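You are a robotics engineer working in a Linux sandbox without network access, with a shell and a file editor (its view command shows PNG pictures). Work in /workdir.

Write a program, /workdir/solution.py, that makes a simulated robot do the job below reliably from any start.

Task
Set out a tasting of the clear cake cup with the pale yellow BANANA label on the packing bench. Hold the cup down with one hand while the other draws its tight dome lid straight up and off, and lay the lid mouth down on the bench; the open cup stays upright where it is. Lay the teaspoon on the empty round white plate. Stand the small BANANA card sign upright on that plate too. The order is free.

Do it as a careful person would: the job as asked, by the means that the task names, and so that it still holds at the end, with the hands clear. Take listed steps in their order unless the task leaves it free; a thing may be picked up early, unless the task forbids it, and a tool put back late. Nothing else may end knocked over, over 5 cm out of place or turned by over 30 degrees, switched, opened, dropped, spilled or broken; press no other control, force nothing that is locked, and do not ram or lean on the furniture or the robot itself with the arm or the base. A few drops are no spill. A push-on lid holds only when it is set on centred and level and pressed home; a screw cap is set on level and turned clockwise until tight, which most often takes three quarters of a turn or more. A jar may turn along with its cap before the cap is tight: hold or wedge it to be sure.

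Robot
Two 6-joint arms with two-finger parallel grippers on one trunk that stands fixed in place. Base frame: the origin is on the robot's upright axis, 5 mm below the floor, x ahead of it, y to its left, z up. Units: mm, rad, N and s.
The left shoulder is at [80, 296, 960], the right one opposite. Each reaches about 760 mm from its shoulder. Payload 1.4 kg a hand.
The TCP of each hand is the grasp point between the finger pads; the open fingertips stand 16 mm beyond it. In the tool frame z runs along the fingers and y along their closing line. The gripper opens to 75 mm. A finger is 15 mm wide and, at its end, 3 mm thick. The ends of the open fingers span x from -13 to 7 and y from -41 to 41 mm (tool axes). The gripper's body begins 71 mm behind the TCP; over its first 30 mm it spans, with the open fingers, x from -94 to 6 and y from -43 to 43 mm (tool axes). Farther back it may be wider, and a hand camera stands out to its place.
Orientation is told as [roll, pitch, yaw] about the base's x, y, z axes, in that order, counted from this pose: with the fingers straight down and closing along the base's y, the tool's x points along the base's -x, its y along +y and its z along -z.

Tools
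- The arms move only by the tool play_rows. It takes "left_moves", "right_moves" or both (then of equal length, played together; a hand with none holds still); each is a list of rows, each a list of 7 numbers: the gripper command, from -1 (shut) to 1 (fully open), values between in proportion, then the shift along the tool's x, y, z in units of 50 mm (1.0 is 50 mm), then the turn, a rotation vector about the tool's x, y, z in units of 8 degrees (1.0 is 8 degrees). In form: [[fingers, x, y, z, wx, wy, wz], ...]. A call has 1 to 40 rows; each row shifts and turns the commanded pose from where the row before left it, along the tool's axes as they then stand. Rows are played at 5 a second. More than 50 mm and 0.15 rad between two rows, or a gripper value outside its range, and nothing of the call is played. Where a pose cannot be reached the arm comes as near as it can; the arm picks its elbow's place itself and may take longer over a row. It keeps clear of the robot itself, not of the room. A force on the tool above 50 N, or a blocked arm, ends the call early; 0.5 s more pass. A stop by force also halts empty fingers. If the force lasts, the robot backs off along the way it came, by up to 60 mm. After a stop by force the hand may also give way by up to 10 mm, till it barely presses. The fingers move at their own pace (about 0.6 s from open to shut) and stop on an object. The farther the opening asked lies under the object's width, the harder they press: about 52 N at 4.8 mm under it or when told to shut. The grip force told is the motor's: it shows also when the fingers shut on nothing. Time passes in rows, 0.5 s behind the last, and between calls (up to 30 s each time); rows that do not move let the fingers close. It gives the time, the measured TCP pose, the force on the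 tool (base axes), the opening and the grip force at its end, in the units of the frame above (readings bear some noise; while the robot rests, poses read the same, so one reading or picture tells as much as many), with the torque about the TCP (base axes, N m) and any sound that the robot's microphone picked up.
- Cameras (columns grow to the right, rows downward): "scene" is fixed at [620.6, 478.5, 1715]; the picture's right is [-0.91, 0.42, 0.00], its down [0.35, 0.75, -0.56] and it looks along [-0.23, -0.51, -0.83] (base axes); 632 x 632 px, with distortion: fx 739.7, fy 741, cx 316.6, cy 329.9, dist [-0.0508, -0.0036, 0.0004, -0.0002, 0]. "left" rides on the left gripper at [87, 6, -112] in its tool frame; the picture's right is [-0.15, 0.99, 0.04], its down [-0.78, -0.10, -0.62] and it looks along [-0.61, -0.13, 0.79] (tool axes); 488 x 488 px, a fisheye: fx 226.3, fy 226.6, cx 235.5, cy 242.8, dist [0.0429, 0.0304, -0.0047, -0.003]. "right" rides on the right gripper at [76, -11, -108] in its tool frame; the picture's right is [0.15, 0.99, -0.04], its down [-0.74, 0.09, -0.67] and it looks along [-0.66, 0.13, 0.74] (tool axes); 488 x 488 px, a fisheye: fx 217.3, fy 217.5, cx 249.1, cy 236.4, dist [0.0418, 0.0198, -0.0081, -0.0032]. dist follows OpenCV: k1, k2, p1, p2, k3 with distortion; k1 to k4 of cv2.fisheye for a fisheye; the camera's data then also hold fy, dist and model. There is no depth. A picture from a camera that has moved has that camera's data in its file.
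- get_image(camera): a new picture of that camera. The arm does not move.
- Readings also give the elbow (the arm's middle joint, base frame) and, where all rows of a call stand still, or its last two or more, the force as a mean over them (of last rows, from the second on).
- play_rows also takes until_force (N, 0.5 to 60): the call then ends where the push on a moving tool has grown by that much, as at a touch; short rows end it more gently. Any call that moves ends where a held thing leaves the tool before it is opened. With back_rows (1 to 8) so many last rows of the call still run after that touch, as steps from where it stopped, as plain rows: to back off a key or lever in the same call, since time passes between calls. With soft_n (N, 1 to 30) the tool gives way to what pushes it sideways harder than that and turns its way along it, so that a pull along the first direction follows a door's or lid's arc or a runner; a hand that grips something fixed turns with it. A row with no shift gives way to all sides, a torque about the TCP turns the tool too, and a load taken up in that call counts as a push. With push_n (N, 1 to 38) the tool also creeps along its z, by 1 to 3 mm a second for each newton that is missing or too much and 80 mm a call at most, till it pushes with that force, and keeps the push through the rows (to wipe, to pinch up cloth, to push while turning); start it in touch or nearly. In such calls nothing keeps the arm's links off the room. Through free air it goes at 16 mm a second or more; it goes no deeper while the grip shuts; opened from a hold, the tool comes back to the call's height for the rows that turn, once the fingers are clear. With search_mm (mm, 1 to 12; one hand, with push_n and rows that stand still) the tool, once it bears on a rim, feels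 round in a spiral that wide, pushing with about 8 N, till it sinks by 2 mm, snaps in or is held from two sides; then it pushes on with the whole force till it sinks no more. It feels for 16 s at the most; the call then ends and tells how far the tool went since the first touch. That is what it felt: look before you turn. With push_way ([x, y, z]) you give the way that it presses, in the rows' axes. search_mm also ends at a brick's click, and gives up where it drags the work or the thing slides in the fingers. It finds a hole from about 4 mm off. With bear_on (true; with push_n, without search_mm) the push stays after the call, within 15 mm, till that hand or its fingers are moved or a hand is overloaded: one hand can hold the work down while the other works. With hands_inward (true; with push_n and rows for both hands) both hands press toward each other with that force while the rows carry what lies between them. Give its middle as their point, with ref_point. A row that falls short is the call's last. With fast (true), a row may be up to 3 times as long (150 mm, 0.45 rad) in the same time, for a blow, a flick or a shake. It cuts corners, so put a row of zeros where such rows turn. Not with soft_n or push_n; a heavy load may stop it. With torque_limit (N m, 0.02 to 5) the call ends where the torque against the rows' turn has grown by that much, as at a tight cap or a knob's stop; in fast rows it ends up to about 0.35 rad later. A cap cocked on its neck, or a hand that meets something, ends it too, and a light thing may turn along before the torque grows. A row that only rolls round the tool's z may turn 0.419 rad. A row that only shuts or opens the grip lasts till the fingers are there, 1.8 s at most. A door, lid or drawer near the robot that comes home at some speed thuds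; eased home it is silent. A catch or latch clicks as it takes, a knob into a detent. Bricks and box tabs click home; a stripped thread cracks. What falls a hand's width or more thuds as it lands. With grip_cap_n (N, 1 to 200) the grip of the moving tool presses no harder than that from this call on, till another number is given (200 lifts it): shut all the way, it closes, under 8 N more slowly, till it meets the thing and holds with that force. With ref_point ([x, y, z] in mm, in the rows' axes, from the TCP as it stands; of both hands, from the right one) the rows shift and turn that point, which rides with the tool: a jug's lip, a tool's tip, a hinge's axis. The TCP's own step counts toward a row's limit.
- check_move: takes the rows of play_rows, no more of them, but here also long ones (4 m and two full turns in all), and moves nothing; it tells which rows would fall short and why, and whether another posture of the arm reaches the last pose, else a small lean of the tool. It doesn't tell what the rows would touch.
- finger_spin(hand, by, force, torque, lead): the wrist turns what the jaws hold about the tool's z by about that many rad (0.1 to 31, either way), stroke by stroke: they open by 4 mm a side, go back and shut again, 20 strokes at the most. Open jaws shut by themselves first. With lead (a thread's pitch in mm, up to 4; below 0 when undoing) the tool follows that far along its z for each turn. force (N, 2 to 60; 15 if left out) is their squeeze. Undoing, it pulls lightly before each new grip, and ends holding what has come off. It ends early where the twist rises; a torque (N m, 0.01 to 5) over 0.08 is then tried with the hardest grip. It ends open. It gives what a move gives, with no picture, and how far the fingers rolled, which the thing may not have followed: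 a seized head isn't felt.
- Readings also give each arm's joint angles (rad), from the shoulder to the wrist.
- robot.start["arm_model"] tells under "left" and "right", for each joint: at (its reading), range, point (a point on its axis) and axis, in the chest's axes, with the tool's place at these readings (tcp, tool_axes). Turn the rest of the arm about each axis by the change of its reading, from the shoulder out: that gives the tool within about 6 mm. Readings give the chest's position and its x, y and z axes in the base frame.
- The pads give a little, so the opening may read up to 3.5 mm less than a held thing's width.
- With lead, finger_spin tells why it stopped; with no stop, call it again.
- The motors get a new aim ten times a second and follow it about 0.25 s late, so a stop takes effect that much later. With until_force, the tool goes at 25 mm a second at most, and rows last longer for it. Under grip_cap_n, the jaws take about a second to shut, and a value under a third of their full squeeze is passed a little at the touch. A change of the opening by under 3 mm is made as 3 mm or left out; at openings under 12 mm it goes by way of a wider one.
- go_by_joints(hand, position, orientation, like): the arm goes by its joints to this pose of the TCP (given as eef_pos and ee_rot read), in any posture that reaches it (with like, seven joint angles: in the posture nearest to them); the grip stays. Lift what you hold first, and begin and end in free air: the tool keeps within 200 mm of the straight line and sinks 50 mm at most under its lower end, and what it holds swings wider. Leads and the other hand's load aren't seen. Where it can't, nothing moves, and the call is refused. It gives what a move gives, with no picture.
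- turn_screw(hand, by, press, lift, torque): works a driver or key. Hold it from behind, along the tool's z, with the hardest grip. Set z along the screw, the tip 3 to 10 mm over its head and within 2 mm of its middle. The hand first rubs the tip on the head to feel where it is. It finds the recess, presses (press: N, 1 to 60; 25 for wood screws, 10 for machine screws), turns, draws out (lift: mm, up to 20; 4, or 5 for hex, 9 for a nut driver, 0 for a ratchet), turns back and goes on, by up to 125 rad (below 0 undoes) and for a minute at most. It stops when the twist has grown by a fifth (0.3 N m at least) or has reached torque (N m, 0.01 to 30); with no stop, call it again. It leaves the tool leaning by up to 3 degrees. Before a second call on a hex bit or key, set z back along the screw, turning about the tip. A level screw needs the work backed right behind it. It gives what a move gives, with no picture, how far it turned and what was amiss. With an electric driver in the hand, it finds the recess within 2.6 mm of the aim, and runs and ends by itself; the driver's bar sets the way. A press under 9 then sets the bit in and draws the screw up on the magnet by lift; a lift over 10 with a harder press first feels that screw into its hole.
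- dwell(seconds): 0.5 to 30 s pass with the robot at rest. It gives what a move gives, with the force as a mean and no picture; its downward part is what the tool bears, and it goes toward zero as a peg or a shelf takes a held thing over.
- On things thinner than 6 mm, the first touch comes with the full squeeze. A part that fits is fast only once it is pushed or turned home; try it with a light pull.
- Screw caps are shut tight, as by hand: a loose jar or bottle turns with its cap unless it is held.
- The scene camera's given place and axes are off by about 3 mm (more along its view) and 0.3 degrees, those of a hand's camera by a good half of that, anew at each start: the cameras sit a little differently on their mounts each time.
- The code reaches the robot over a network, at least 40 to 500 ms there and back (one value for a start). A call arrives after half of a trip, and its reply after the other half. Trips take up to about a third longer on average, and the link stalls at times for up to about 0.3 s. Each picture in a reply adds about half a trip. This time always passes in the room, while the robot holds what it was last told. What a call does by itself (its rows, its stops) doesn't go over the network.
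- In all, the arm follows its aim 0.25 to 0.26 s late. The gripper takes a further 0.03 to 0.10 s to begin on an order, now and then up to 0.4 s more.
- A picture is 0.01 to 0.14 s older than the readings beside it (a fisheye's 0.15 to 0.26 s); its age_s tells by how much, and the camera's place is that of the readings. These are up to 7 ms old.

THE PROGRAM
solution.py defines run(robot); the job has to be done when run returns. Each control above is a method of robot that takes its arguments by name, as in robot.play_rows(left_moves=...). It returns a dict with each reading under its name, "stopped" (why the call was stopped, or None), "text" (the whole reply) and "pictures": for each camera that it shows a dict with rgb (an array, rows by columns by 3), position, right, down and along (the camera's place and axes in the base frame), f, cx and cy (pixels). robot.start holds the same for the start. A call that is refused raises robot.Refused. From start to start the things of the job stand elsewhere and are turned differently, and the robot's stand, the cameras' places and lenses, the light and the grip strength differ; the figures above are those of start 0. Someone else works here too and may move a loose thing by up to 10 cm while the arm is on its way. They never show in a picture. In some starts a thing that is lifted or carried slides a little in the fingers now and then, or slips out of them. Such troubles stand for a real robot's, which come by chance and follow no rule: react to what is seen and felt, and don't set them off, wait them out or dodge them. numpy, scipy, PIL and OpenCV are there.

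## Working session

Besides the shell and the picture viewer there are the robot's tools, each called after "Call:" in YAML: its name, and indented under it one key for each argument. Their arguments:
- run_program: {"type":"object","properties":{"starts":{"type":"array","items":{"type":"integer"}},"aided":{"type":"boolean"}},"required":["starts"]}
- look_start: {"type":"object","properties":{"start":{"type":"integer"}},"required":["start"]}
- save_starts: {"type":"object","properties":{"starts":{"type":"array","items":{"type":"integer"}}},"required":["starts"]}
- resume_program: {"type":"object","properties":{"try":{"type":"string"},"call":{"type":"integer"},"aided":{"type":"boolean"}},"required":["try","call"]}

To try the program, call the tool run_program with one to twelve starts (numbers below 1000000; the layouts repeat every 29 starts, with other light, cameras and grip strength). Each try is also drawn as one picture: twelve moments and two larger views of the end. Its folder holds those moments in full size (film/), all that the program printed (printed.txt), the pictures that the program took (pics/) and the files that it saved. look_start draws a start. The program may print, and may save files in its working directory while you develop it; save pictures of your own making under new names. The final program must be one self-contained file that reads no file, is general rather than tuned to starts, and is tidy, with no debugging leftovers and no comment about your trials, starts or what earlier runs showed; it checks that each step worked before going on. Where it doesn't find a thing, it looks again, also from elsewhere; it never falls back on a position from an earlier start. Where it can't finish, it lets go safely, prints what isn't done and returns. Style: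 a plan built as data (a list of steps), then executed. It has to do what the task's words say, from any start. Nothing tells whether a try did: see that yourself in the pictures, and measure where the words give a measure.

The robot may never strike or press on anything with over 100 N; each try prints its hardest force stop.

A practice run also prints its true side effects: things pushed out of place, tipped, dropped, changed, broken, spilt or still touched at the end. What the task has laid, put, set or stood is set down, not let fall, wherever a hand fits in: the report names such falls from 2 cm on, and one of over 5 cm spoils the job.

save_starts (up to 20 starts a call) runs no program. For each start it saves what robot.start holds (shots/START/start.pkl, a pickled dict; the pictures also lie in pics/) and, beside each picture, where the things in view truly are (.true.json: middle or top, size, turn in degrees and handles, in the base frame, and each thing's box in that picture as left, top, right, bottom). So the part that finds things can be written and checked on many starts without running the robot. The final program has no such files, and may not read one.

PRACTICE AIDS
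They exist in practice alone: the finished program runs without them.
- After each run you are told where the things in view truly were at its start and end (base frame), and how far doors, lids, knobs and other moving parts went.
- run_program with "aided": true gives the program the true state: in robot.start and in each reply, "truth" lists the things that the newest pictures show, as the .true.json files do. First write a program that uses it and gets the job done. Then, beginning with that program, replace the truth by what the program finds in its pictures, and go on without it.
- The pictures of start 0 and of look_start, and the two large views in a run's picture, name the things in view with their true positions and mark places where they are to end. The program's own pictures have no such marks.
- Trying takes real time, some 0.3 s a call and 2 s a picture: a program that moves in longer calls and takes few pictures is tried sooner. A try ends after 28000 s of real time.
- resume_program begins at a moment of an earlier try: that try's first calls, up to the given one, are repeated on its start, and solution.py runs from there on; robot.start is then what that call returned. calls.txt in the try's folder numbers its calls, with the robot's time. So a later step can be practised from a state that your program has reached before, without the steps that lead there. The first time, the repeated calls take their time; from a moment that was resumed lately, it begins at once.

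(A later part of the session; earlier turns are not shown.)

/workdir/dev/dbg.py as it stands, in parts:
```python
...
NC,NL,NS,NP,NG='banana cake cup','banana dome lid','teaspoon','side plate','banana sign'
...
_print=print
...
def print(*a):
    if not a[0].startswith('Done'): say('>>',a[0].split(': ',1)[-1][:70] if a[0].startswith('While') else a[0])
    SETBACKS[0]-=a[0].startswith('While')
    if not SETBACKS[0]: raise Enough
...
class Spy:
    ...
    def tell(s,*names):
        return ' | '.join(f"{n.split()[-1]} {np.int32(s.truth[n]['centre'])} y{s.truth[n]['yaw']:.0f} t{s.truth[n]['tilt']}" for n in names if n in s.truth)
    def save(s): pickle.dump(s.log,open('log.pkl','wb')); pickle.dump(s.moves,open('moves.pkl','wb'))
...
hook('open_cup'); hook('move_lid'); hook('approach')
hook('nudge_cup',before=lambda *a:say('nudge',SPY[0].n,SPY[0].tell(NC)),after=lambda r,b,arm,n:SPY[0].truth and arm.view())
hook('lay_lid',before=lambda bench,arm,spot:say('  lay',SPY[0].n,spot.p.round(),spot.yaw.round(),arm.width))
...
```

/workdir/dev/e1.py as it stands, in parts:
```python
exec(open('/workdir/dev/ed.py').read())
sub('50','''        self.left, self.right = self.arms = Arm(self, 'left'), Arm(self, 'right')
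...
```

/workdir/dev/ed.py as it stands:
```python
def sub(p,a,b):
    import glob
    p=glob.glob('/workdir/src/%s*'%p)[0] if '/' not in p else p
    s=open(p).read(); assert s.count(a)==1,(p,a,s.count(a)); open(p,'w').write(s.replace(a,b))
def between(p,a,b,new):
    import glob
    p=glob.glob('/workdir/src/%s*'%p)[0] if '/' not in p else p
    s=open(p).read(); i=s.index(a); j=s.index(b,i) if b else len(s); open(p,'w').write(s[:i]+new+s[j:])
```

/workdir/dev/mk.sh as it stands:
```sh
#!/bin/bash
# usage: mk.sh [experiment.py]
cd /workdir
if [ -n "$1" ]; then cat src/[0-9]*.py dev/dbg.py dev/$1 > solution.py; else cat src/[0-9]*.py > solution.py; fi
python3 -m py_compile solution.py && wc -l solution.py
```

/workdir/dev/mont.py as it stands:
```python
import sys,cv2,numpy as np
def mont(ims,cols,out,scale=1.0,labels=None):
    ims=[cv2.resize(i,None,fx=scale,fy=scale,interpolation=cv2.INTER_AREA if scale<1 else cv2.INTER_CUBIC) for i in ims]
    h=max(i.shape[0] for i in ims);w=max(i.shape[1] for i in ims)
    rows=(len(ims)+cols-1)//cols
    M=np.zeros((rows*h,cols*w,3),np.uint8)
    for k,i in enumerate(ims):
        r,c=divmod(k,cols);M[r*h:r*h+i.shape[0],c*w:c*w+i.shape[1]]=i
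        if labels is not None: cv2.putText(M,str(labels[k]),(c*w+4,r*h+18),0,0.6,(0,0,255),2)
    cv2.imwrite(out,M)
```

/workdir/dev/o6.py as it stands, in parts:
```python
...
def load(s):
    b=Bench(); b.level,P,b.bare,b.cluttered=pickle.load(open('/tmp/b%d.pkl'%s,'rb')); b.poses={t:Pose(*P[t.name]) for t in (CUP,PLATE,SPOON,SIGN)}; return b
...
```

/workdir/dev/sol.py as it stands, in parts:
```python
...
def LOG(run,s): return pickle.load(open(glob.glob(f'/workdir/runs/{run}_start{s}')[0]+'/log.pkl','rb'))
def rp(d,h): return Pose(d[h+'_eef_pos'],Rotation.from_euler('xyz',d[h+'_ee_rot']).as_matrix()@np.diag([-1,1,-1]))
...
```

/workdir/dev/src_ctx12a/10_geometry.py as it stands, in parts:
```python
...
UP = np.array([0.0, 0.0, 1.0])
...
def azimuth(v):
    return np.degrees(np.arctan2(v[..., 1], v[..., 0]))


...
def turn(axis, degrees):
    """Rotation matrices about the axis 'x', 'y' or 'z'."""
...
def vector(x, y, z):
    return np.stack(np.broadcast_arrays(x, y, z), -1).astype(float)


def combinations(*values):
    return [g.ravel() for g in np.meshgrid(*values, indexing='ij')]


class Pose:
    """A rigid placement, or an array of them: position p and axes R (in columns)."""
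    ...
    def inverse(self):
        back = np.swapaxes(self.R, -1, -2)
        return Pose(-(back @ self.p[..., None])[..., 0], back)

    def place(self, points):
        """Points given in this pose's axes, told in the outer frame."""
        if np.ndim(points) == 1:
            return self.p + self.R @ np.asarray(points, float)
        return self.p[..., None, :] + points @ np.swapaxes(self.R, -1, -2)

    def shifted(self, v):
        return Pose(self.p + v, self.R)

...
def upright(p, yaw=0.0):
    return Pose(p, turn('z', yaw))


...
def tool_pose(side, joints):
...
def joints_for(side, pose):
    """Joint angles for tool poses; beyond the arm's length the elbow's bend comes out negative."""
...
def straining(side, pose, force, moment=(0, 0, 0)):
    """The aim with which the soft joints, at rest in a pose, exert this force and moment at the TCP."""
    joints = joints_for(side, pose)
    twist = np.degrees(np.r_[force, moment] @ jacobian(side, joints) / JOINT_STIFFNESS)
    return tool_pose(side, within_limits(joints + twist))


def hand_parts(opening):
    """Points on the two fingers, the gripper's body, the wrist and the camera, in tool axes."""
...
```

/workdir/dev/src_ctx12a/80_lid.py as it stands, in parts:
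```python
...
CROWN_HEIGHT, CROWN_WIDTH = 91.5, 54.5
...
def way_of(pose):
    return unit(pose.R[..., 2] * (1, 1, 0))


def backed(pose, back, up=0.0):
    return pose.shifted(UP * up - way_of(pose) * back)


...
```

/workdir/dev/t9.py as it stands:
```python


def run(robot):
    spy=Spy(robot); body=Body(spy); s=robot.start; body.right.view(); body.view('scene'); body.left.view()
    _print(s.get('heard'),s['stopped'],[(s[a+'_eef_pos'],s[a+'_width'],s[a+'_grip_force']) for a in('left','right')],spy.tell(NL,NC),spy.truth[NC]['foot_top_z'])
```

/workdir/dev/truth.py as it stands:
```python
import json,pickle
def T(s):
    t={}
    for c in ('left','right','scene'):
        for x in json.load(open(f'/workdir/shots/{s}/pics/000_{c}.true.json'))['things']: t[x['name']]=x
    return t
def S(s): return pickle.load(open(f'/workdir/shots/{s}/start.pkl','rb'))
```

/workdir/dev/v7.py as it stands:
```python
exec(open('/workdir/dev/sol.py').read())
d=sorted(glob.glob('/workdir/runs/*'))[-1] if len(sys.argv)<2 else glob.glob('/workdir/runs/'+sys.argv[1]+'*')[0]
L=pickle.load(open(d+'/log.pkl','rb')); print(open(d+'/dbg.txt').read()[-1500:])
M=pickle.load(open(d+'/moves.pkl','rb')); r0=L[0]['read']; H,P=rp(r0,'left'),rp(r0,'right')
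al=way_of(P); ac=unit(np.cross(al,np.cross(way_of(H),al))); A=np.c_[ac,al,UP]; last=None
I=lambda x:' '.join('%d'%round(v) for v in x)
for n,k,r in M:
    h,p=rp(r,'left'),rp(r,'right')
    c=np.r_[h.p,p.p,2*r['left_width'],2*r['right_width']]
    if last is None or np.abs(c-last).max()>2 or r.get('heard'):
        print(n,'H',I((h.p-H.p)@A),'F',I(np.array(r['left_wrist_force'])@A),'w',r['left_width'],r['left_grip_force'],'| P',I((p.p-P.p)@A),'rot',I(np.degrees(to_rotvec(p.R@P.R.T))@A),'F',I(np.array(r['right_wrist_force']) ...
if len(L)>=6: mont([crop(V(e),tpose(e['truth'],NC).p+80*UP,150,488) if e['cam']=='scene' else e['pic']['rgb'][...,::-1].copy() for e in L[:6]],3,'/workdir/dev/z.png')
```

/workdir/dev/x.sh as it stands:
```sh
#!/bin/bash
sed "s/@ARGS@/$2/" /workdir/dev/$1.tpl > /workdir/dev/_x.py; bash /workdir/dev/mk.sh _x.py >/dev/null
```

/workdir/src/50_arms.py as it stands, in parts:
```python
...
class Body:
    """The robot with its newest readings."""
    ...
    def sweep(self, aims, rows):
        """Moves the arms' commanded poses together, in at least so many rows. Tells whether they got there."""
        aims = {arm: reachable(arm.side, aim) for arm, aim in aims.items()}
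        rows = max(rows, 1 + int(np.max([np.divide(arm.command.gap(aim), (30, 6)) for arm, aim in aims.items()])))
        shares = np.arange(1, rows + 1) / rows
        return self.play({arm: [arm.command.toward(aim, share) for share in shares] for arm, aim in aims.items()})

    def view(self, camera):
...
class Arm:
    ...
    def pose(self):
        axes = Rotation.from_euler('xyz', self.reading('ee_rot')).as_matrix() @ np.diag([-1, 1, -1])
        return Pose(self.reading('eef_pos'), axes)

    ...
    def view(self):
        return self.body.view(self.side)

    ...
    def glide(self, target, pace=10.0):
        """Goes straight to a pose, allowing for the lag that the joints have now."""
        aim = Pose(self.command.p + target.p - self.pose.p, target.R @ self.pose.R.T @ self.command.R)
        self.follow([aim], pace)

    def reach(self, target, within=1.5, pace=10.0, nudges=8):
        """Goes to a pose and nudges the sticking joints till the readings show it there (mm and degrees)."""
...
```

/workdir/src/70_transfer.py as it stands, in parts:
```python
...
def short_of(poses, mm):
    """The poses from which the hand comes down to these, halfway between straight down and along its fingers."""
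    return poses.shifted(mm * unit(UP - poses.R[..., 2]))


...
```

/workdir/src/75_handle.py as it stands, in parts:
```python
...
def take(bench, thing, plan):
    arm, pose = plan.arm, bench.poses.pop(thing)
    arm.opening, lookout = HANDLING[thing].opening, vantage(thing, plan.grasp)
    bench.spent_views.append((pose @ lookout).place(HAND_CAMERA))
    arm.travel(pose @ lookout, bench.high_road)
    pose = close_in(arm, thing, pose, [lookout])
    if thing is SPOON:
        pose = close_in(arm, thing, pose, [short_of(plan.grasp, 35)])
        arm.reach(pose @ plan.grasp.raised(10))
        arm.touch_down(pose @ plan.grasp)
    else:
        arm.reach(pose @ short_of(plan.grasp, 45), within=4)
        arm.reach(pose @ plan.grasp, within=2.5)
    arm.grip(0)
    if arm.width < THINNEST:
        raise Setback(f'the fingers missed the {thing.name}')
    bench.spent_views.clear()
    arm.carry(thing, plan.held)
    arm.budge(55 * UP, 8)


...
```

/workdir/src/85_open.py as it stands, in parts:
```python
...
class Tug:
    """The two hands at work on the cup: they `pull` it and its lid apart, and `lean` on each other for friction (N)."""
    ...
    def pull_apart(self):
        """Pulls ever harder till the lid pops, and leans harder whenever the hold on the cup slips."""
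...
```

```bash
cd /workdir && cat > dev/w2.py <<'EOF'
exec(open('/workdir/dev/sol.py').read())
def campose(f):
    j=json.load(open(f)); return Pose(j['position'],np.array([j['right'],j['down'],j['along']]).T)
L=LOG('089',234); mount={}
for e in L[1:]:
    j=e['pic']; mount[e['cam']]=rp(e['read'],e['cam']).inverse()@Pose(j['position'],np.array([j['right'],j['down'],j['along']]).T)
G=lambda r,h:campose(glob.glob(f'/workdir/runs/{r}_start234/pics/*{h}.json')[0])@mount[h].inverse()
H0,P0,H1,P1=G('087','left'),G('087','right'),G('088','left'),G('088','right')
dn=lambda p:-np.degrees(np.arcsin(p.R[2,2]))
for p in(H0,H1,P0,P1): print(p.p,'way %.0f dn %.0f roll %.0f'%(azimuth(way_of(p)),dn(p),np.degrees(np.arcsin(p.R[2,1]))))
lid=P0.inverse()@upright((540,241,905+8))
def sd(x):
    r,z=np.hypot(x[:,0],x[:,1]),x[:,2]
    return np.max([57-z,z-93,((r-55.5)*21+(z-57)*9.5)/23,((r-46)*15+(z-78)*18)/23.4],0).min()
for s in np.linspace(0,1,9):
    J=lambda side,a,b:tool_pose(side,joints_for(side,a)*(1-s)+joints_for(side,b)*s)
    T=(J('right',P0,P1)@lid).inverse()@J('left',H0,H1)
    cam=mount['left'].p+vector(*combinations((-14,0,14),(-14,0,14),(-14,0,14)))
    print('%.2f'%s,[int(sd(T.place(x))) for x in hand_parts(64)[:4]+[cam]])
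mont([cv2.imread(f)[-488:,:488] for f in sorted(glob.glob('/workdir/runs/08[78]_start234/pics/*.png'))],3,'/workdir/dev/z.png')
EOF
python3 dev/w2.py
```

```text
[529.6 282.  924.3] way -77 dn 53 roll -1
[537.4 258.6 934.5] way -76 dn 50 roll -4
[ 534.8  245.5 1021.5] way 32 dn 6 roll 2
[ 453.7  321.5 1120.1] way 48 dn -10 roll 14
0.00 [11, 10, 28, 92, 41]
0.12 [10, 10, 6, 71, 29]
0.25 [21, 22, 10, 50, 19]
0.38 [32, 33, 0, 30, 9]
0.50 [41, 43, 12, 10, 0]
0.62 [49, 51, 22, 15, 0]
0.75 [57, 58, 31, 10, 3]
0.88 [63, 64, 39, 14, 9]
1.00 [68, 69, 46, 24, 19]
```

View /workdir/dev/z.png

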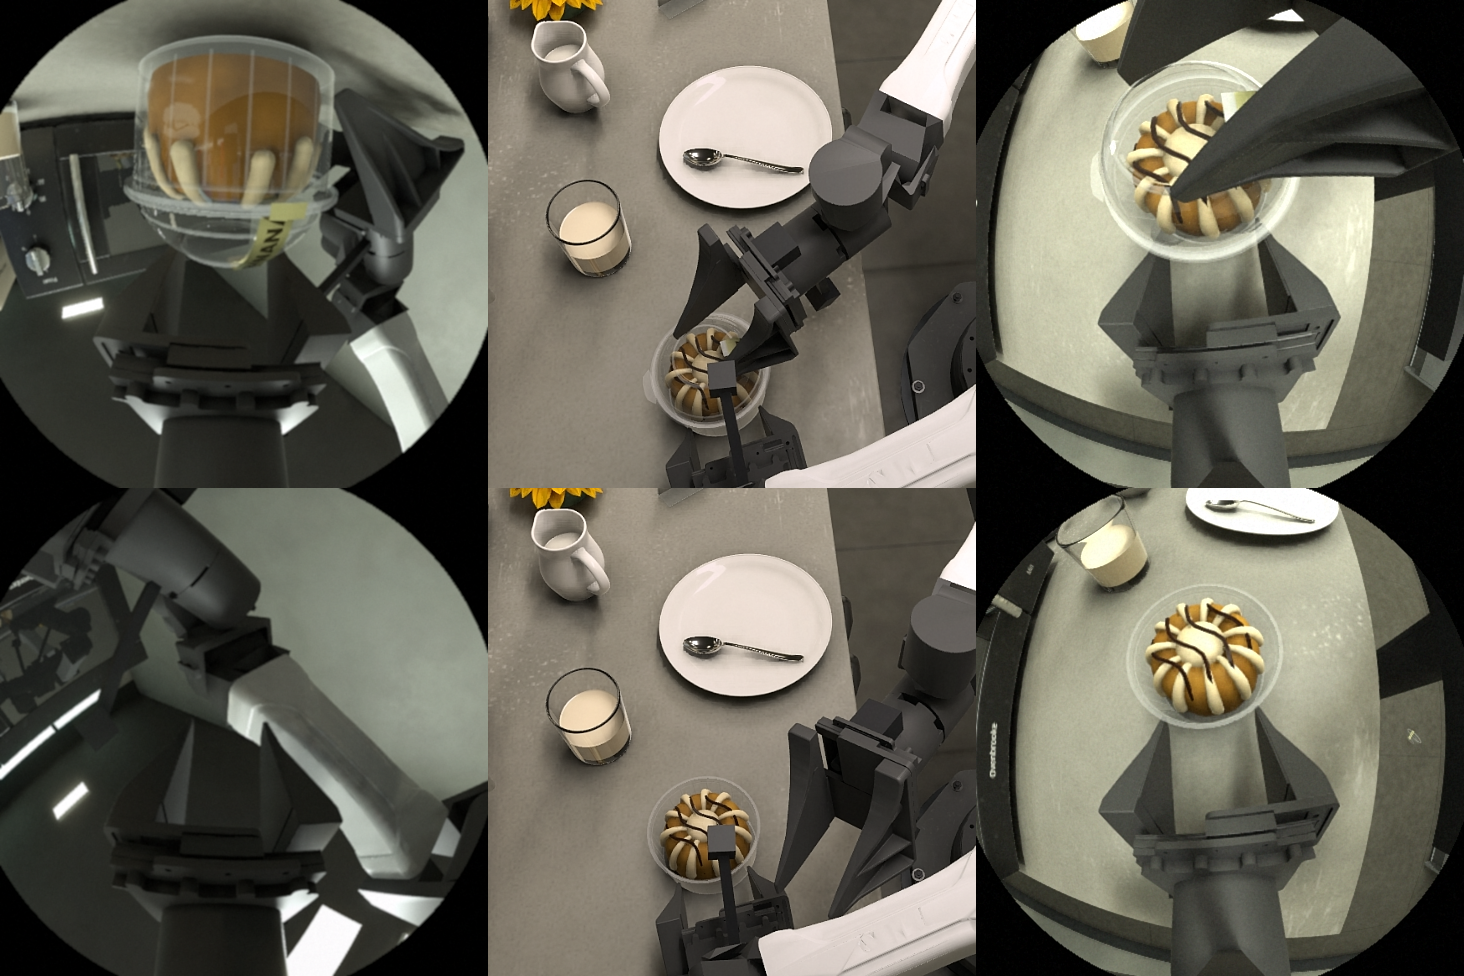

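```bash
cd /workdir && cat > dev/t12.tpl <<'EOF'


def run(robot):
    spy=Spy(robot); body=Body(spy); h,p=body.left,body.right; h.opening=75; p.opening=CROWN_WIDTH-8
    spy.log.append(dict(read=spy.last))
    OFF,ROLL,BACK,SHARE=@ARGS@
    c=upright(h.pose.place((3,0,16)),azimuth(way_of(h.pose)))
    T=c@Pose(R=turn('z',OFF)@turn('x',ROLL))@c.inverse()@h.pose
    if OFF or ROLL: h.glide(backed(T,4)); h.reach(T,within=1.2,nudges=4)
    t=Tug(body,h,p); out=[]; t.upward=UP-BACK*way_of(p.pose); z0=t.slippage; st=[]
    def exert(rows):
        st[:]=p.pose.p,h.pose.p
        drawing = t.pull * t.upward - t.lean * t.across
        holding = min(0.55 * t.pull,SHARE) * UP - 2 * t.across - drawing
        a = {p: straining(p.side, t.at_rest[p], drawing, np.cross(t.lever, drawing)), h: straining(h.side, t.at_rest[h], holding)}
        give = 1.5 * (3 - t.lean) * t.across; ok=True
        with suppress(Slip): ok=body.sweep({arm: aim.shifted(give) for arm, aim in a.items()},rows)
        if t.pull>5: out.append('%.0f/%.1f:%d,%d%s'%(t.lean,t.pull,t.slippage-z0,(p.pose.p-p0)[2],'' if ok else '!'))
        return ok
    t.exert=exert; p0=p.pose.p
    with suppress(Setback): t.pull_apart()
    p.view(); h.view(); _print(' '.join(out),body.sounds,p.pose.p-st[0],h.pose.p-st[1],p.width,h.width,spy.tell(NL,NC)); spy.save()
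EOF
bash dev/x.sh t12 "-8,-10,0.2,99"
```

```text
(no output)
```

Call:
resume_program:
  try: "082_start234"
  call: 110
  aided: true

```text
start 234: the program ran to its end; ended at 195 s after 30 calls; force stops 0; side effects: cup banana is still touched; cup banana/cap is still touched; picture: runs/090_start234/film.png
truly, at the start (base frame, mm): banana cake cup middle [551.0, 234.0, 919.0], turned -87.0 degrees; teaspoon middle [553.0, 118.0, 898.0], turned 5.0 degrees; side plate middle [495.0, -54.0, 901.0], turned 11.0 degrees; banana sign middle [556.0, -291.0, 916.0], turned 32.0 degrees; small banana cake middle [551.0, 234.0, 925.0], turned -59.0 degrees; banana dome lid middle [551.0, 234.0, 966.0], turned -87.0 degrees; right bench cupboard door middle [405.0, -398.0, 501.0], turned to 0.0 degrees (shut 0.0, open 108.0); spare silk sunflower middle [725.0, -303.0, 942.0], turned 89.0 degrees; bud pot middle [722.0, -303.0, 917.0], turned 90.0 degrees; left bench cupboard door middle [410.0, 169.0, 501.0], turned to 0.0 degrees (shut 0.0, open 108.0); cream jug middle [683.0, -131.0, 941.0], turned 129.0 degrees; glass of glaze middle [661.0, 70.0, 934.0], turned 116.0 degrees
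truly, at the end (base frame, mm): banana cake cup middle [540.0, 239.0, 924.0], turned -79.0 degrees; teaspoon middle [500.0, -19.0, 906.0], turned -14.0 degrees; side plate middle [495.0, -54.0, 901.0], turned 11.0 degrees; banana sign middle [556.0, -291.0, 916.0], turned 32.0 degrees; banana dome lid middle [541.0, 241.0, 971.0], turned -78.0 degrees; small banana cake middle [540.0, 238.0, 931.0], turned -50.0 degrees; glass of glaze middle [661.0, 70.0, 934.0], turned 116.0 degrees; microwave door middle [810.0, 287.0, 1032.0], turned to 0.0 degrees (shut 0.0, open 100.0); microwave timer dial middle [780.0, 58.0, 988.0], turned to 0.0 degrees (shut 0.0, open 300.0); microwave power dial middle [780.0, 58.0, 1086.0], turned to 180.0 degrees (shut 0.0, open 180.0); cream jug middle [683.0, -131.0, 941.0], turned 129.0 degrees
truly, parts that move: right bench cupboard door turns from 0 (shut) to 108 (open) degrees: 0 at the start, 0 to 0 on the way, 0 at the end; left bench cupboard door turns from 0 (shut) to 108 (open) degrees: 0 at the start, 0 to 0 on the way, 0 at the end; microwave door turns from 0 (shut) to 100 (open) degrees: 0 at the start, 0 to 0 on the way, 0 at the end; microwave timer dial turns from 0 (shut) to 300 (open) degrees: 0 at the start, 0 to 0 on the way, 0 at the end; microwave power dial turns from 0 (shut) to 180 (open) degrees: 180 at the start, 180 to 180 on the way, 180 at the end
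  [ -0.9  -6.4 -13.3] [-2.5  3.3 -3. ] 54.1 63.0 lid [541 241 971] y-78 t3 | cup [540 239 924] y-79 t3
```

```bash
cd /workdir && touch runs/090_start234/dbg.txt; python3 dev/v7.py 090; python3 - <<'EOF'
import pickle
M=pickle.load(open('/workdir/runs/090_start234/moves.pkl','rb'))
print(len(M),M[-1][2]['stopped'],M[-1][2]['text'][:500])
EOF
```

```text
   ! 28 2 (left hand): the arm was blocked (hand on som None

1 H 32 38 4 F -4 -11 -3 w 74.9 0.3 | P 26 5 1 rot 0 -1 -4 F 1 6 1 54.4  
2 H 29 48 -7 F -2 1 0 w 74.9 0.6 | P 25 5 1 rot 0 -1 -4 F 2 3 2 54.4  
3 H 18 45 -16 F 3 6 -2 w 74.9 0.0 | P 17 3 1 rot 0 -1 -3 F 1 3 2 54.4  
4 H 11 34 -2 F 3 11 0 w 74.9 0.0 | P 15 3 1 rot 0 -1 -2 F -1 4 2 54.4  
5 H 9 30 -3 F 3 12 0 w 74.9 0.1 | P 15 3 0 rot 0 -1 -2 F 1 3 2 54.4  
6 H 8 24 -2 F 2 12 0 w 74.9 0.0 | P 14 3 1 rot 0 -1 -2 F 0 4 2 54.4  
7 H 8 24 -2 F -2 -5 -2 w 74.9 0.4 | P 6 1 2 rot 0 0 -1 F -2 13 2 54.4  
8 H 5 26 0 F -3 -4 -2 w 63.4 0.4 | P 5 1 2 rot 0 0 -1 F 1 7 2 54.4  
12 H 2 25 -4 F -4 -11 -3 w 63.4 0.7 | P 3 0 2 rot 0 0 -1 F 1 6 1 54.1  
15 H 2 29 -1 F -5 -11 -2 w 63.4 0.8 | P 3 1 4 rot 0 0 -1 F 3 1 -2 54.1  
17 H 1 29 -3 F -4 -5 -1 w 63.4 0.0 | P 2 1 4 rot 0 1 -1 F 5 -6 -3 54.1  
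19 H -1 26 -9 F -2 6 1 w 63.4 1.0 | P -1 1 12 rot 1 1 0 F 10 -14 -4 54.1  
21 H -2 25 -9 F -5 1 -1 w 63.4 1.3 | P -4 0 13 rot 1 1 0 F 9 -4 0 54.1  
22 H -3 25 -10 F -4 6 1 w 63.4 1.3 | P -6 0 16 rot 1 1 0 F 2 11 0 54.1  
24 H -5 23 -10 F -7 -2 0 w 63.4 1.5 | P -10 -1 16 rot 1 1 0 F 12 -11 -3 54.1  
25 H -5 24 -9 F -5 6 1 w 63.4 1.2 | P -11 0 19 rot 1 1 0 F 7 4 -1 54.1  
27 H -6 23 -9 F -10 -2 0 w 63.4 1.4 | P -14 0 20 rot 1 1 0 F 11 -4 -2 54.1  
28 H -10 23 -12 F 0 1 1 w 63.0 0.0 | P -9 -4 6 rot -2 -2 -1 F 1 -1 0 54.1 (left hand): the arm wa 
28 stopped in row 2 (left hand): the arm was blocked (hand on something outside); the commanded pose is now the measured one time: 194.4
left_eef_pos: [550.5, 296.7, 916.4]
left_ee_rot: [0.007, 0.593, 1.67]
left_wrist_force: [0.6, 0.0, 0.7]
left_wrist_torque: [0.08, 0.03, -0.05]
left_width: 63.0
left_grip_force: 0.0
left_joint angles: [-0.257, 1.073, 0.0, 0.668, 1.513, 0.986, 1.377]
left_elbow: [303.9, 364.0, 1086.1]
right_eef_pos: [538.7, 240.8, 1005.4]
right_ee_rot: [-0.129, -1.407, 0.66]
right_wrist_force: [-0.6, -1.6, -0.3]
right_wrist_torque: [-0.18, 0.01, -0.1]
right_width: 54.1
right_grip_force: 51.6
right_join
```

```bash
cd /workdir && cat > dev/w3.py <<'EOF'
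import pickle,glob,sys,numpy as np
for a in sys.argv[1:]:
    d=glob.glob('/workdir/runs/'+a.replace('_','_start')+'*')[0]
    M=pickle.load(open(d+'/moves.pkl','rb'))
    i=[i for i,(n,k,r) in enumerate(M) if 'left_moves' in k and 'right_moves' in k][0]; r0=M[i][2]; o=[]; last=None
    for n,k,r in M[i:i+45]:
        sl=r['right_eef_pos'][2]-r['left_eef_pos'][2]-r0['right_eef_pos'][2]+r0['left_eef_pos'][2]
        s='%s%.0f/%.0f:%.0f'%('G' if 'grip_cap_n' in k else '',r['left_width'],r['left_grip_force'],sl)
        o.append(s if s!=last else '.'); last=s
        if r.get('heard'): break
    print(a,M[i][0],' '.join(o))
EOF
python3 dev/w3.py 089 067_208 067_7 057_142 053_128 052_121 053_126 071_211
```

```text
089 1 75/1:0 G72/4:1 69/0:3 68/2:3 68/1:3 68/1:4 68/2:5 68/1:5 . 68/2:6 . 68/2:7 . 68/2:8 . 68/2:5 68/1:7 G65/0:8 64/0:13 G64/1:13 64/2:15 G64/2:15 65/3:16 64/1:19 G64/2:19 65/2:19 65/4:20 65/5:26 G65/5:25 65/5:25 65/6:26 65/5:26 65/6:27 64/0:76
067_208 87 75/0:0 G72/5:0 68/0:4 68/2:3 68/1:3 68/1:4 68/1:3 68/1:4 . . . 68/0:5 68/1:6 . . 68/1:7 68/1:8 68/2:8 68/1:11 G65/0:5 62/2:19 G62/3:19 62/3:20 63/4:20 63/3:20 63/4:21 . 63/3:22 65/0:72
067_7 86 75/0:0 G66/3:2 64/0:5 64/0:4 64/1:4 64/1:5 . . 64/2:5 64/2:6 . . . 64/1:7 64/2:7 64/2:9 . 64/2:11 G64/2:11 64/2:11 64/2:12 64/2:13 G64/2:13 64/3:15 G64/3:15 64/4:15 64/4:16 64/0:49
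057_142 100 75/0:0 G73/4:0 73/3:0 73/3:1 73/3:2 . . . 69/2:3 G63/0:4 63/1:4 . 63/2:5 . 63/3:6 63/2:6 63/3:7 . 63/3:8 63/1:45
053_128 117 75/1:0 G74/9:-0 74/8:-0 . 74/8:0 74/8:1 . . . 74/8:2 . 74/9:2 74/8:2 74/8:3 . 74/7:3 74/8:4 . . 74/7:5 74/7:69
052_121 88 75/0:0 G74/6:0 74/6:0 . 74/6:1 . . 74/6:2 74/6:3 74/5:2 74/6:2 74/6:3 74/6:4 . . . . 74/6:5 74/7:5 74/6:6 . 74/6:7 . 74/5:73
053_126 99 75/0:0 G73/6:-0 73/5:-0 73/6:0 73/5:1 . 73/4:1 73/5:2 73/4:2 . 73/5:2 73/4:3 73/5:3 73/4:3 73/4:4 . . 73/4:5 73/3:5 73/3:6 73/4:5 73/3:6 72/2:6 72/1:7 69/6:65
071_211 6 75/0:0 G73/6:0 73/7:1 73/6:2 73/6:3 . 73/6:5 . 73/6:6 68/0:4 68/0:72
```

```bash
cd /workdir && sed -i 's/after=lambda r,b,arm,n:SPY\[0\].truth and arm.view()/after=lambda r,body,b,n:SPY[0].truth and body.left.view()/' dev/dbg.py && bash dev/mk.sh none.py
```

```text
1738 solution.py
```

Call:
run_program:
  starts: [233,238]
  aided: true

```text
start 233: the program ran to its end; ended at 246 s after 173 calls; force stops 0; side effects: none; picture: runs/091_start233/film.png
truly, at the start (base frame, mm): banana cake cup middle [551.0, 293.0, 933.0], turned -76.0 degrees; teaspoon middle [458.0, 120.0, 912.0], turned 176.0 degrees; side plate middle [537.0, -34.0, 915.0], turned 12.0 degrees; banana sign middle [515.0, -254.0, 929.0], turned -121.0 degrees; small banana cake middle [551.0, 293.0, 939.0], turned -48.0 degrees; banana dome lid middle [551.0, 293.0, 979.0], turned -76.0 degrees; left bench cupboard door middle [419.0, 227.0, 515.0], turned to 0.0 degrees (shut 0.0, open 108.0); right bench cupboard door middle [472.0, -337.0, 515.0], turned to 0.0 degrees (shut 0.0, open 108.0); glass of glaze middle [696.0, 115.0, 947.0], turned 135.0 degrees
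truly, at the end (base frame, mm): banana cake cup middle [557.0, 292.0, 933.0], turned -79.0 degrees; teaspoon middle [545.0, 4.0, 921.0], turned 165.0 degrees; side plate middle [538.0, -34.0, 915.0], turned 12.0 degrees; banana sign middle [535.0, -44.0, 935.0], turned 180.0 degrees; small banana cake middle [557.0, 291.0, 939.0], turned -52.0 degrees; banana dome lid middle [485.0, 152.0, 923.0], turned -41.0 degrees; glass of glaze middle [696.0, 115.0, 947.0], turned 135.0 degrees; microwave door middle [804.0, 386.0, 1046.0], turned to 0.0 degrees (shut 0.0, open 100.0); spare silk sunflower middle [780.0, -210.0, 955.0], turned 95.0 degrees
truly, parts that move: left bench cupboard door turns from 0 (shut) to 108 (open) degrees: 0 at the start, 0 to 0 on the way, 0 at the end; right bench cupboard door turns from 0 (shut) to 108 (open) degrees: 0 at the start, 0 to 0 on the way, 0 at the end; microwave door turns from 0 (shut) to 100 (open) degrees: 0 at the start, 0 to 0 on the way, 0 at the end; microwave power dial turns from 0 (shut) to 180 (open) degrees: 180 at the start, 180 to 180 on the way, 180 at the end; microwave timer dial turns from 0 (shut) to 300 (open) degrees: 0 at the start, 0 to 0 on the way, 0 at the end; microwave turntable turns from 0 (shut) to 90 (open) degrees: 0 at the start, 0 to 0 on the way, 0 at the end

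start 238: the program ran to its end; ended at 268 s after 207 calls; force stops 0; side effects: none; picture: runs/091_start238/film.png
truly, at the start (base frame, mm): banana cake cup middle [592.0, 240.0, 934.0], turned -69.0 degrees; teaspoon middle [525.0, 67.0, 913.0], turned -30.0 degrees; side plate middle [549.0, -160.0, 916.0], turned 89.0 degrees; banana sign middle [641.0, -328.0, 931.0], turned 128.0 degrees; small banana cake middle [592.0, 240.0, 940.0], turned -41.0 degrees; banana dome lid middle [592.0, 240.0, 981.0], turned -69.0 degrees; cream jug middle [747.0, -124.0, 956.0], turned 164.0 degrees; right bench cupboard door middle [529.0, -414.0, 516.0], turned to 0.0 degrees (shut 0.0, open 108.0); carrot cake cup middle [785.0, -490.0, 934.0], turned -132.0 degrees; bud pot middle [831.0, -279.0, 932.0], turned 97.0 degrees; spare silk sunflower middle [834.0, -278.0, 957.0], turned 97.0 degrees; small carrot cake middle [785.0, -490.0, 940.0], turned 155.0 degrees; left bench cupboard door middle [461.0, 148.0, 516.0], turned to 0.0 degrees (shut 0.0, open 108.0); carrot dome lid middle [785.0, -490.0, 981.0], turned -132.0 degrees
truly, at the end (base frame, mm): banana cake cup middle [593.0, 239.0, 934.0], turned -72.0 degrees; teaspoon middle [554.0, -121.0, 922.0], turned -17.0 degrees; side plate middle [551.0, -159.0, 916.0], turned 89.0 degrees; banana sign middle [539.0, -163.0, 937.0], turned 159.0 degrees; small banana cake middle [593.0, 238.0, 940.0], turned -44.0 degrees; banana dome lid middle [584.0, 56.0, 925.0], turned -43.0 degrees
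truly, parts that move: right bench cupboard door turns from 0 (shut) to 108 (open) degrees: 0 at the start, 0 to 0 on the way, 0 at the end; left bench cupboard door turns from 0 (shut) to 108 (open) degrees: 0 at the start, 0 to 0 on the way, 0 at the end; microwave timer dial turns from 0 (shut) to 300 (open) degrees: 0 at the start, 0 to 0 on the way, 0 at the end; microwave door turns from 0 (shut) to 100 (open) degrees: 0 at the start, 0 to 0 on the way, 0 at the end; microwave power dial turns from 0 (shut) to 180 (open) degrees: 180 at the start, 180 to 180 on the way, 180 at the end; microwave turntable turns from 0 (shut) to 90 (open) degrees: 0 at the start, 0 to 0 on the way, 0 at the end
```

```bash
cd /workdir && for s in 233 238; do grep "get_image" runs/082_start$s/calls.txt | tail -19 | awk '{printf "%s(%d) ", $1,$2}'; echo; ls runs/082_start$s/pics | grep png | tail -19| tr '\n' ' ' | sed 's/.png//g'; echo; done; sed -n '165,200p' runs/082_start238/calls.txt | awk '{printf "%s(%s) ", $1,$2}'; grep take runs/091_*/dbg.txt; bash dev/mk.sh t9.py
```

```text
68(111) 71(118) 75(122) 78(125) 92(138) 96(142) 133(195) 135(197) 138(200) 143(209) 154(225) 156(227) 159(230) 163(252) 176(268) 179(270) 194(287) 196(289) 199(293) 
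081_right 085_right 089_left 093_left 108_right 113_right 156_scene 158_left 161_right 167_right 179_scene 181_left 184_right 189_right 203_right 206_right 222_scene 224_left 227_right 
88(130) 94(135) 149(204) 151(206) 154(209) 158(219) 172(237) 174(239) 177(242) 181(263) 192(279) 194(281) 197(285) 203(308) 213(322) 217(325) 233(342) 235(344) 238(347) 
103_right 110_right 172_scene 174_left 177_right 182_right 197_scene 199_left 202_right 207_right 219_scene 221_left 224_right 231_right 241_right 246_right 263_scene 265_left 268_right 
165(227.1) 166(228.1) 167(229.8) 168(231.0) 169(233.2) 170(234.0) 171(237.2) 172(237.2) 173(239.1) 174(239.2) 175(241.1) 176(242.2) 177(242.3) 178(243.8) 179(262.3) 180(263.3) 181(263.4) 182(265.8) 183(266.6) 184(268.2) 185(269.1) 186(270.1) 187(271.7) 188(272.9) 189(275.1) 190(275.9) 191(279.0) 192(279.1) 193(281.3) 194(281.3) 195(283.2) 196(285.2) 197(285.3) 198(287.3) 199(306.3) 200(307.2) runs/091_start233/dbg.txt:take 11 teaspoon left cost 17 dn 55 spot [545.  -4. 908.] 170.0
runs/091_start233/dbg.txt:take 135 sign right cost 23 dn 59 spot [538. -54. 908.] 180.0
runs/091_start238/dbg.txt:take 11 teaspoon right cost 66 dn 52 spot [ 546. -123.  913.] 0.0
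runs/091_start238/dbg.txt:take 166 sign right cost 30 dn 44 spot [ 542. -172.  913.] 160.0
1742 solution.py
```

```bash
cd /workdir && cat > dev/t9.py <<'EOF'


def run(robot):
    spy=Spy(robot); body=Body(spy); s=robot.start; body.right.view(); body.view('scene')
    _print(s['text'][:330].replace('\n',' '),s['right_eef_pos'],s['right_wrist_force'],s['right_joint angles'],spy.tell(NG))
EOF
bash dev/mk.sh t9.py
```

```text
1742 solution.py
```

Call:
resume_program:
  try: "082_start238"
  call: 186
  aided: true

```text
start 238: the program ran to its end; ended at 270 s after 2 calls; force stops 0; side effects: sign top banana is still touched; picture: runs/092_start238/film.png
truly, at the start (base frame, mm): banana cake cup middle [592.0, 240.0, 934.0], turned -69.0 degrees; teaspoon middle [525.0, 67.0, 913.0], turned -30.0 degrees; side plate middle [549.0, -160.0, 916.0], turned 89.0 degrees; banana sign middle [641.0, -328.0, 931.0], turned 128.0 degrees; small banana cake middle [592.0, 240.0, 940.0], turned -41.0 degrees; banana dome lid middle [592.0, 240.0, 981.0], turned -69.0 degrees; cream jug middle [747.0, -124.0, 956.0], turned 164.0 degrees; right bench cupboard door middle [529.0, -414.0, 516.0], turned to 0.0 degrees (shut 0.0, open 108.0); carrot cake cup middle [785.0, -490.0, 934.0], turned -132.0 degrees; bud pot middle [831.0, -279.0, 932.0], turned 97.0 degrees; spare silk sunflower middle [834.0, -278.0, 957.0], turned 97.0 degrees; small carrot cake middle [785.0, -490.0, 940.0], turned 155.0 degrees; left bench cupboard door middle [461.0, 148.0, 516.0], turned to 0.0 degrees (shut 0.0, open 108.0); carrot dome lid middle [785.0, -490.0, 981.0], turned -132.0 degrees
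truly, at the end (base frame, mm): banana cake cup middle [599.0, 235.0, 934.0], turned -74.0 degrees; teaspoon middle [552.0, -123.0, 922.0], turned -17.0 degrees; side plate middle [549.0, -159.0, 916.0], turned 89.0 degrees; banana sign middle [615.0, -350.0, 935.0], turned 125.0 degrees; spare silk sunflower middle [834.0, -278.0, 957.0], turned 97.0 degrees; bud pot middle [831.0, -279.0, 932.0], turned 97.0 degrees; small carrot cake middle [785.0, -490.0, 940.0], turned 155.0 degrees; carrot dome lid middle [785.0, -490.0, 981.0], turned -132.0 degrees; carrot cake cup middle [785.0, -490.0, 934.0], turned -132.0 degrees; cream jug middle [747.0, -124.0, 956.0], turned 164.0 degrees; small banana cake middle [599.0, 234.0, 940.0], turned -46.0 degrees; glass of glaze middle [771.0, 8.0, 949.0], turned 88.0 degrees; banana dome lid middle [641.0, 68.0, 925.0], turned -26.0 degrees; mixer bowl middle [1012.0, -150.0, 1022.0], turned -83.0 degrees
truly, parts that move: right bench cupboard door turns from 0 (shut) to 108 (open) degrees: 0 at the start, 0 to 0 on the way, 0 at the end; left bench cupboard door turns from 0 (shut) to 108 (open) degrees: 0 at the start, 0 to 0 on the way, 0 at the end; microwave timer dial turns from 0 (shut) to 300 (open) degrees: 0 at the start, 0 to 0 on the way, 0 at the end; microwave door turns from 0 (shut) to 100 (open) degrees: 0 at the start, 0 to 0 on the way, 0 at the end
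time: 270.1 left_eef_pos: [382.7, 330.3, 1131.2] left_ee_rot: [0.009, -0.585, -0.346] left_wrist_force: [3.1, 0.6, 2.4] left_wrist_torque: [0.02, -0.06, 0.02] left_width: 74.4 left_grip_force: 0.0 left_joint angles: [-0.173, 0.014, 0.0, 1.234, 1.367, 1.302, -0.443] left_elbow: [83.9, 304.1, 1224.0] right_eef_pos: [655.3, -348.2, [655.3, -348.2, 963.0] [2.1, -0.2, 6.5] [-0.14, 0.728, 0.0, 1.094, 0.583, 1.597, 1.133] sign [ 615 -350  935] y125 t34
```

```bash
cd /workdir && python3 - <<'EOF'
exec(open('/workdir/dev/sol.py').read())
f=['/workdir/runs/082_start238/pics/207_right.png']+sorted(glob.glob('/workdir/runs/092*/pics/*.png'))
mont([cv2.imread(x)[:488,:488] for x in f],3,'/workdir/dev/z.png')
EOF
```

```text
(no output)
```

View /workdir/dev/z.png

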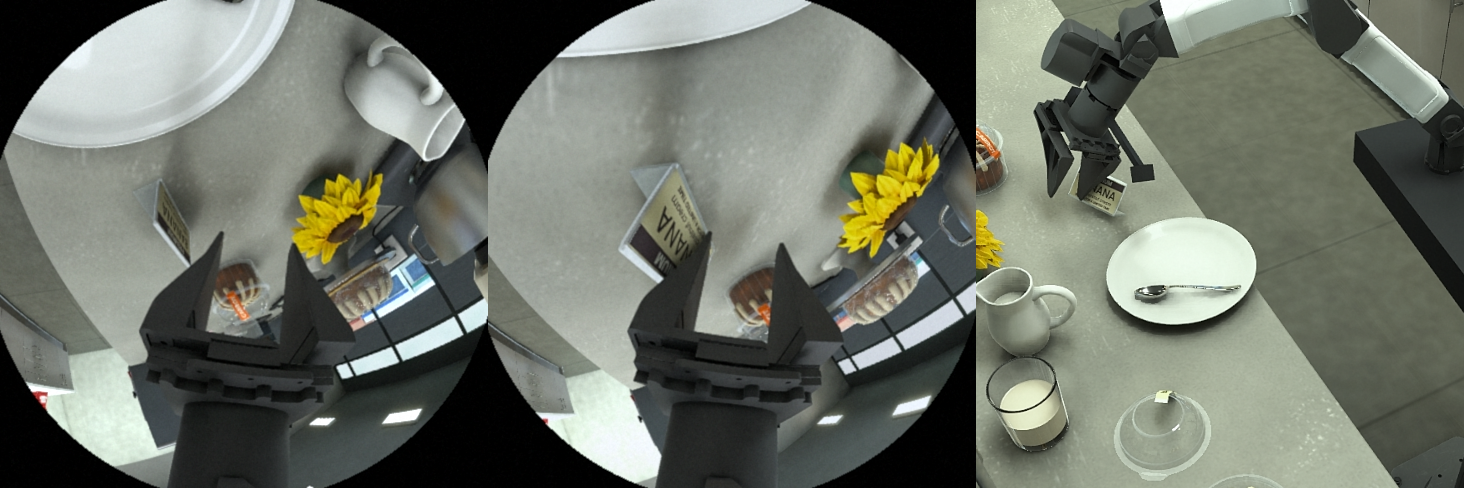

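```bash
cd /workdir && cat dev/u3.py dev/u1.py; python3 dev/u3.py "[('082',238,SIGN,(630,-340,905,126),'182r 207r 231r'),('082',233,SIGN,(515,-254,904,-121),'167r 189r')]" | cut -c1-200
```

```text
exec(open('/workdir/dev/u1.py').read())
ims=[];lab=[]
for run,st,th,P,names in eval(sys.argv[1]):
    P=upright(P[:3],P[3])
    for n in names.split():
        v=View(PIC(run,st,'%03d_%s'%(int(n[:-1]),{'l':'left','r':'right','s':'scene'}[n[-1]]))); s=th.fit(v,P,6); t=track(v,th,P)
        print(st,n,s.pose.p,'%.2f %.2f'%(s.quality,th.colours(v,s.pose)),t and t.p, 'cake %.2f'%cake_colours(v,s.pose) if th is CUP else '')
        im=v.rgb[...,::-1].copy()
        for u in v.pixels(epts(v,th.shape,t or s.pose))[::3]: cv2.circle(im,tuple(np.int32(u.round()).tolist()),1,(0,0,255),-1)
        ims.append(im); lab.append('%d:%s'%(st,n))
mont(ims,3,'/workdir/dev/z.png',1,lab)
exec(open('/workdir/dev/sol.py').read())
def PIC(run,s,name):
    d=json.load(open(f'/workdir/runs/{run}_start{s}/pics/{name}.json')); d['rgb']=cv2.imread(f'/workdir/runs/{run}_start{s}/pics/{name}.png')[...,::-1]; return d
238 182r [ 648.3 -327.3  913.3] 0.33 0.28 [ 660.3 -341.3  917.5] 
238 207r [ 647.2 -341.5  926.3] 0.51 1.00 [ 647.2 -341.5  926.3] 
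238 231r [ 639.8 -346.2  926.5] 0.41 0.00 None 
233 167r [ 535.9 -267.2  903.8] 0.13 0.00 [ 546.2 -281.6  910.9] 
233 189r [ 546.2 -266.8  904. ] 0.10 1.00 [ 579.8 -297.   905. ] 
```

View /workdir/dev/z.png

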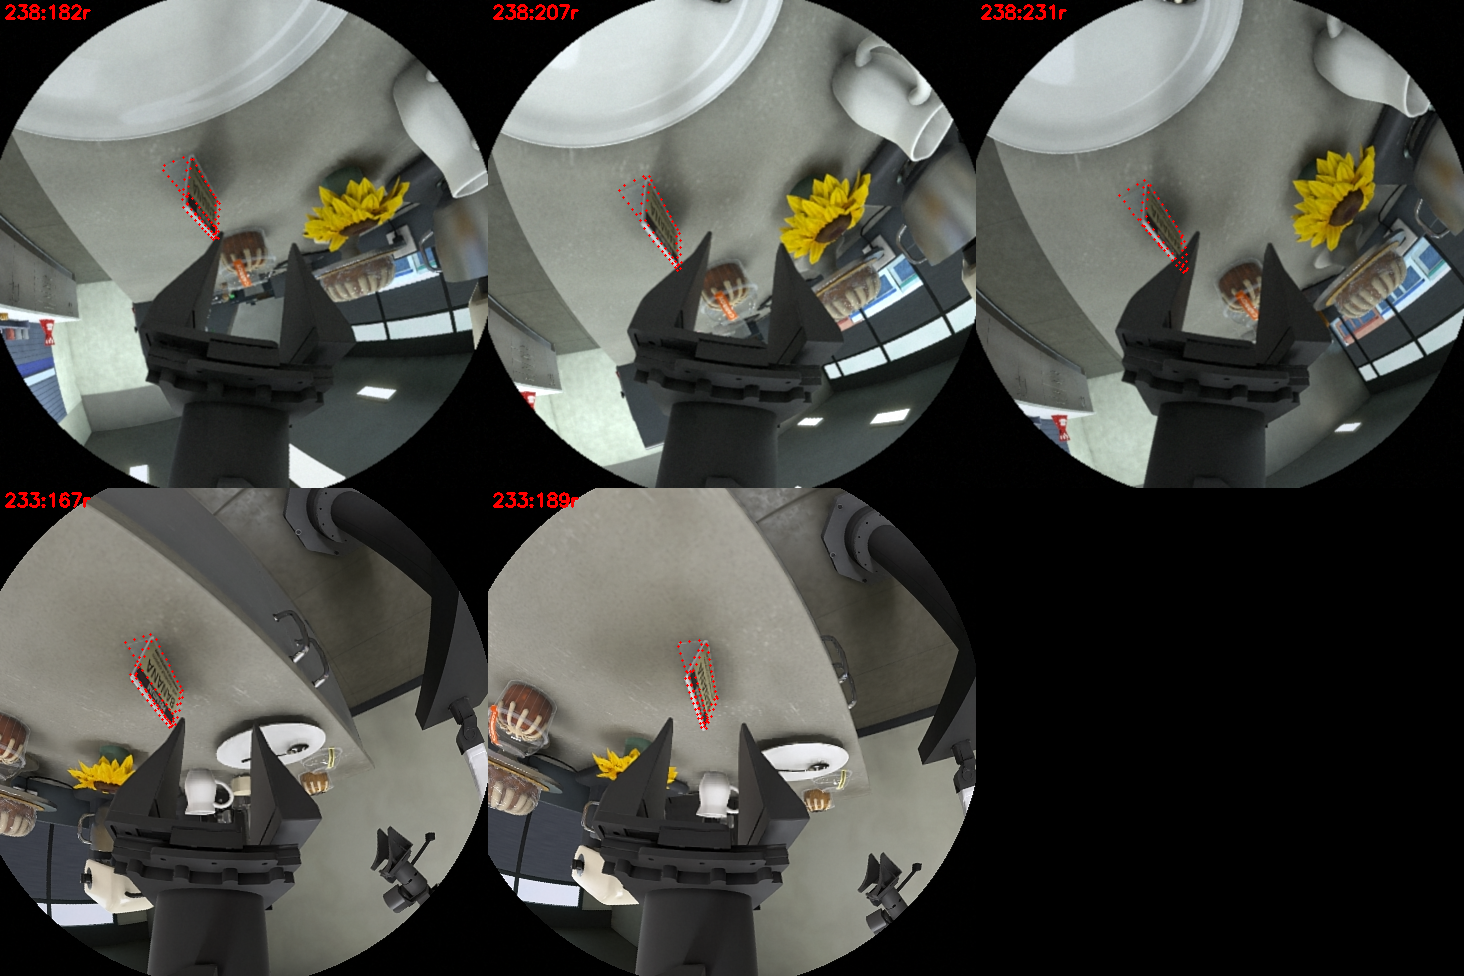

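```bash
cd /workdir && python3 - <<'EOF'
exec(open('/workdir/dev/ed.py').read())
sub('75','''        arm.reach(pose @ short_of(plan.grasp, 45), within=4)
        arm.reach(pose @ plan.grasp, within=2.5)
''','''        arm.reach(pose @ short_of(plan.grasp, 68), within=4)  # one finger has to cross the card's top edge
        arm.reach(pose @ short_of(plan.grasp, 42), within=4)
        arm.reach(pose @ plan.grasp, within=2.5)
''')
EOF
awk 'length>120' src/*.py; bash dev/mk.sh
```

```text
1659 solution.py
```

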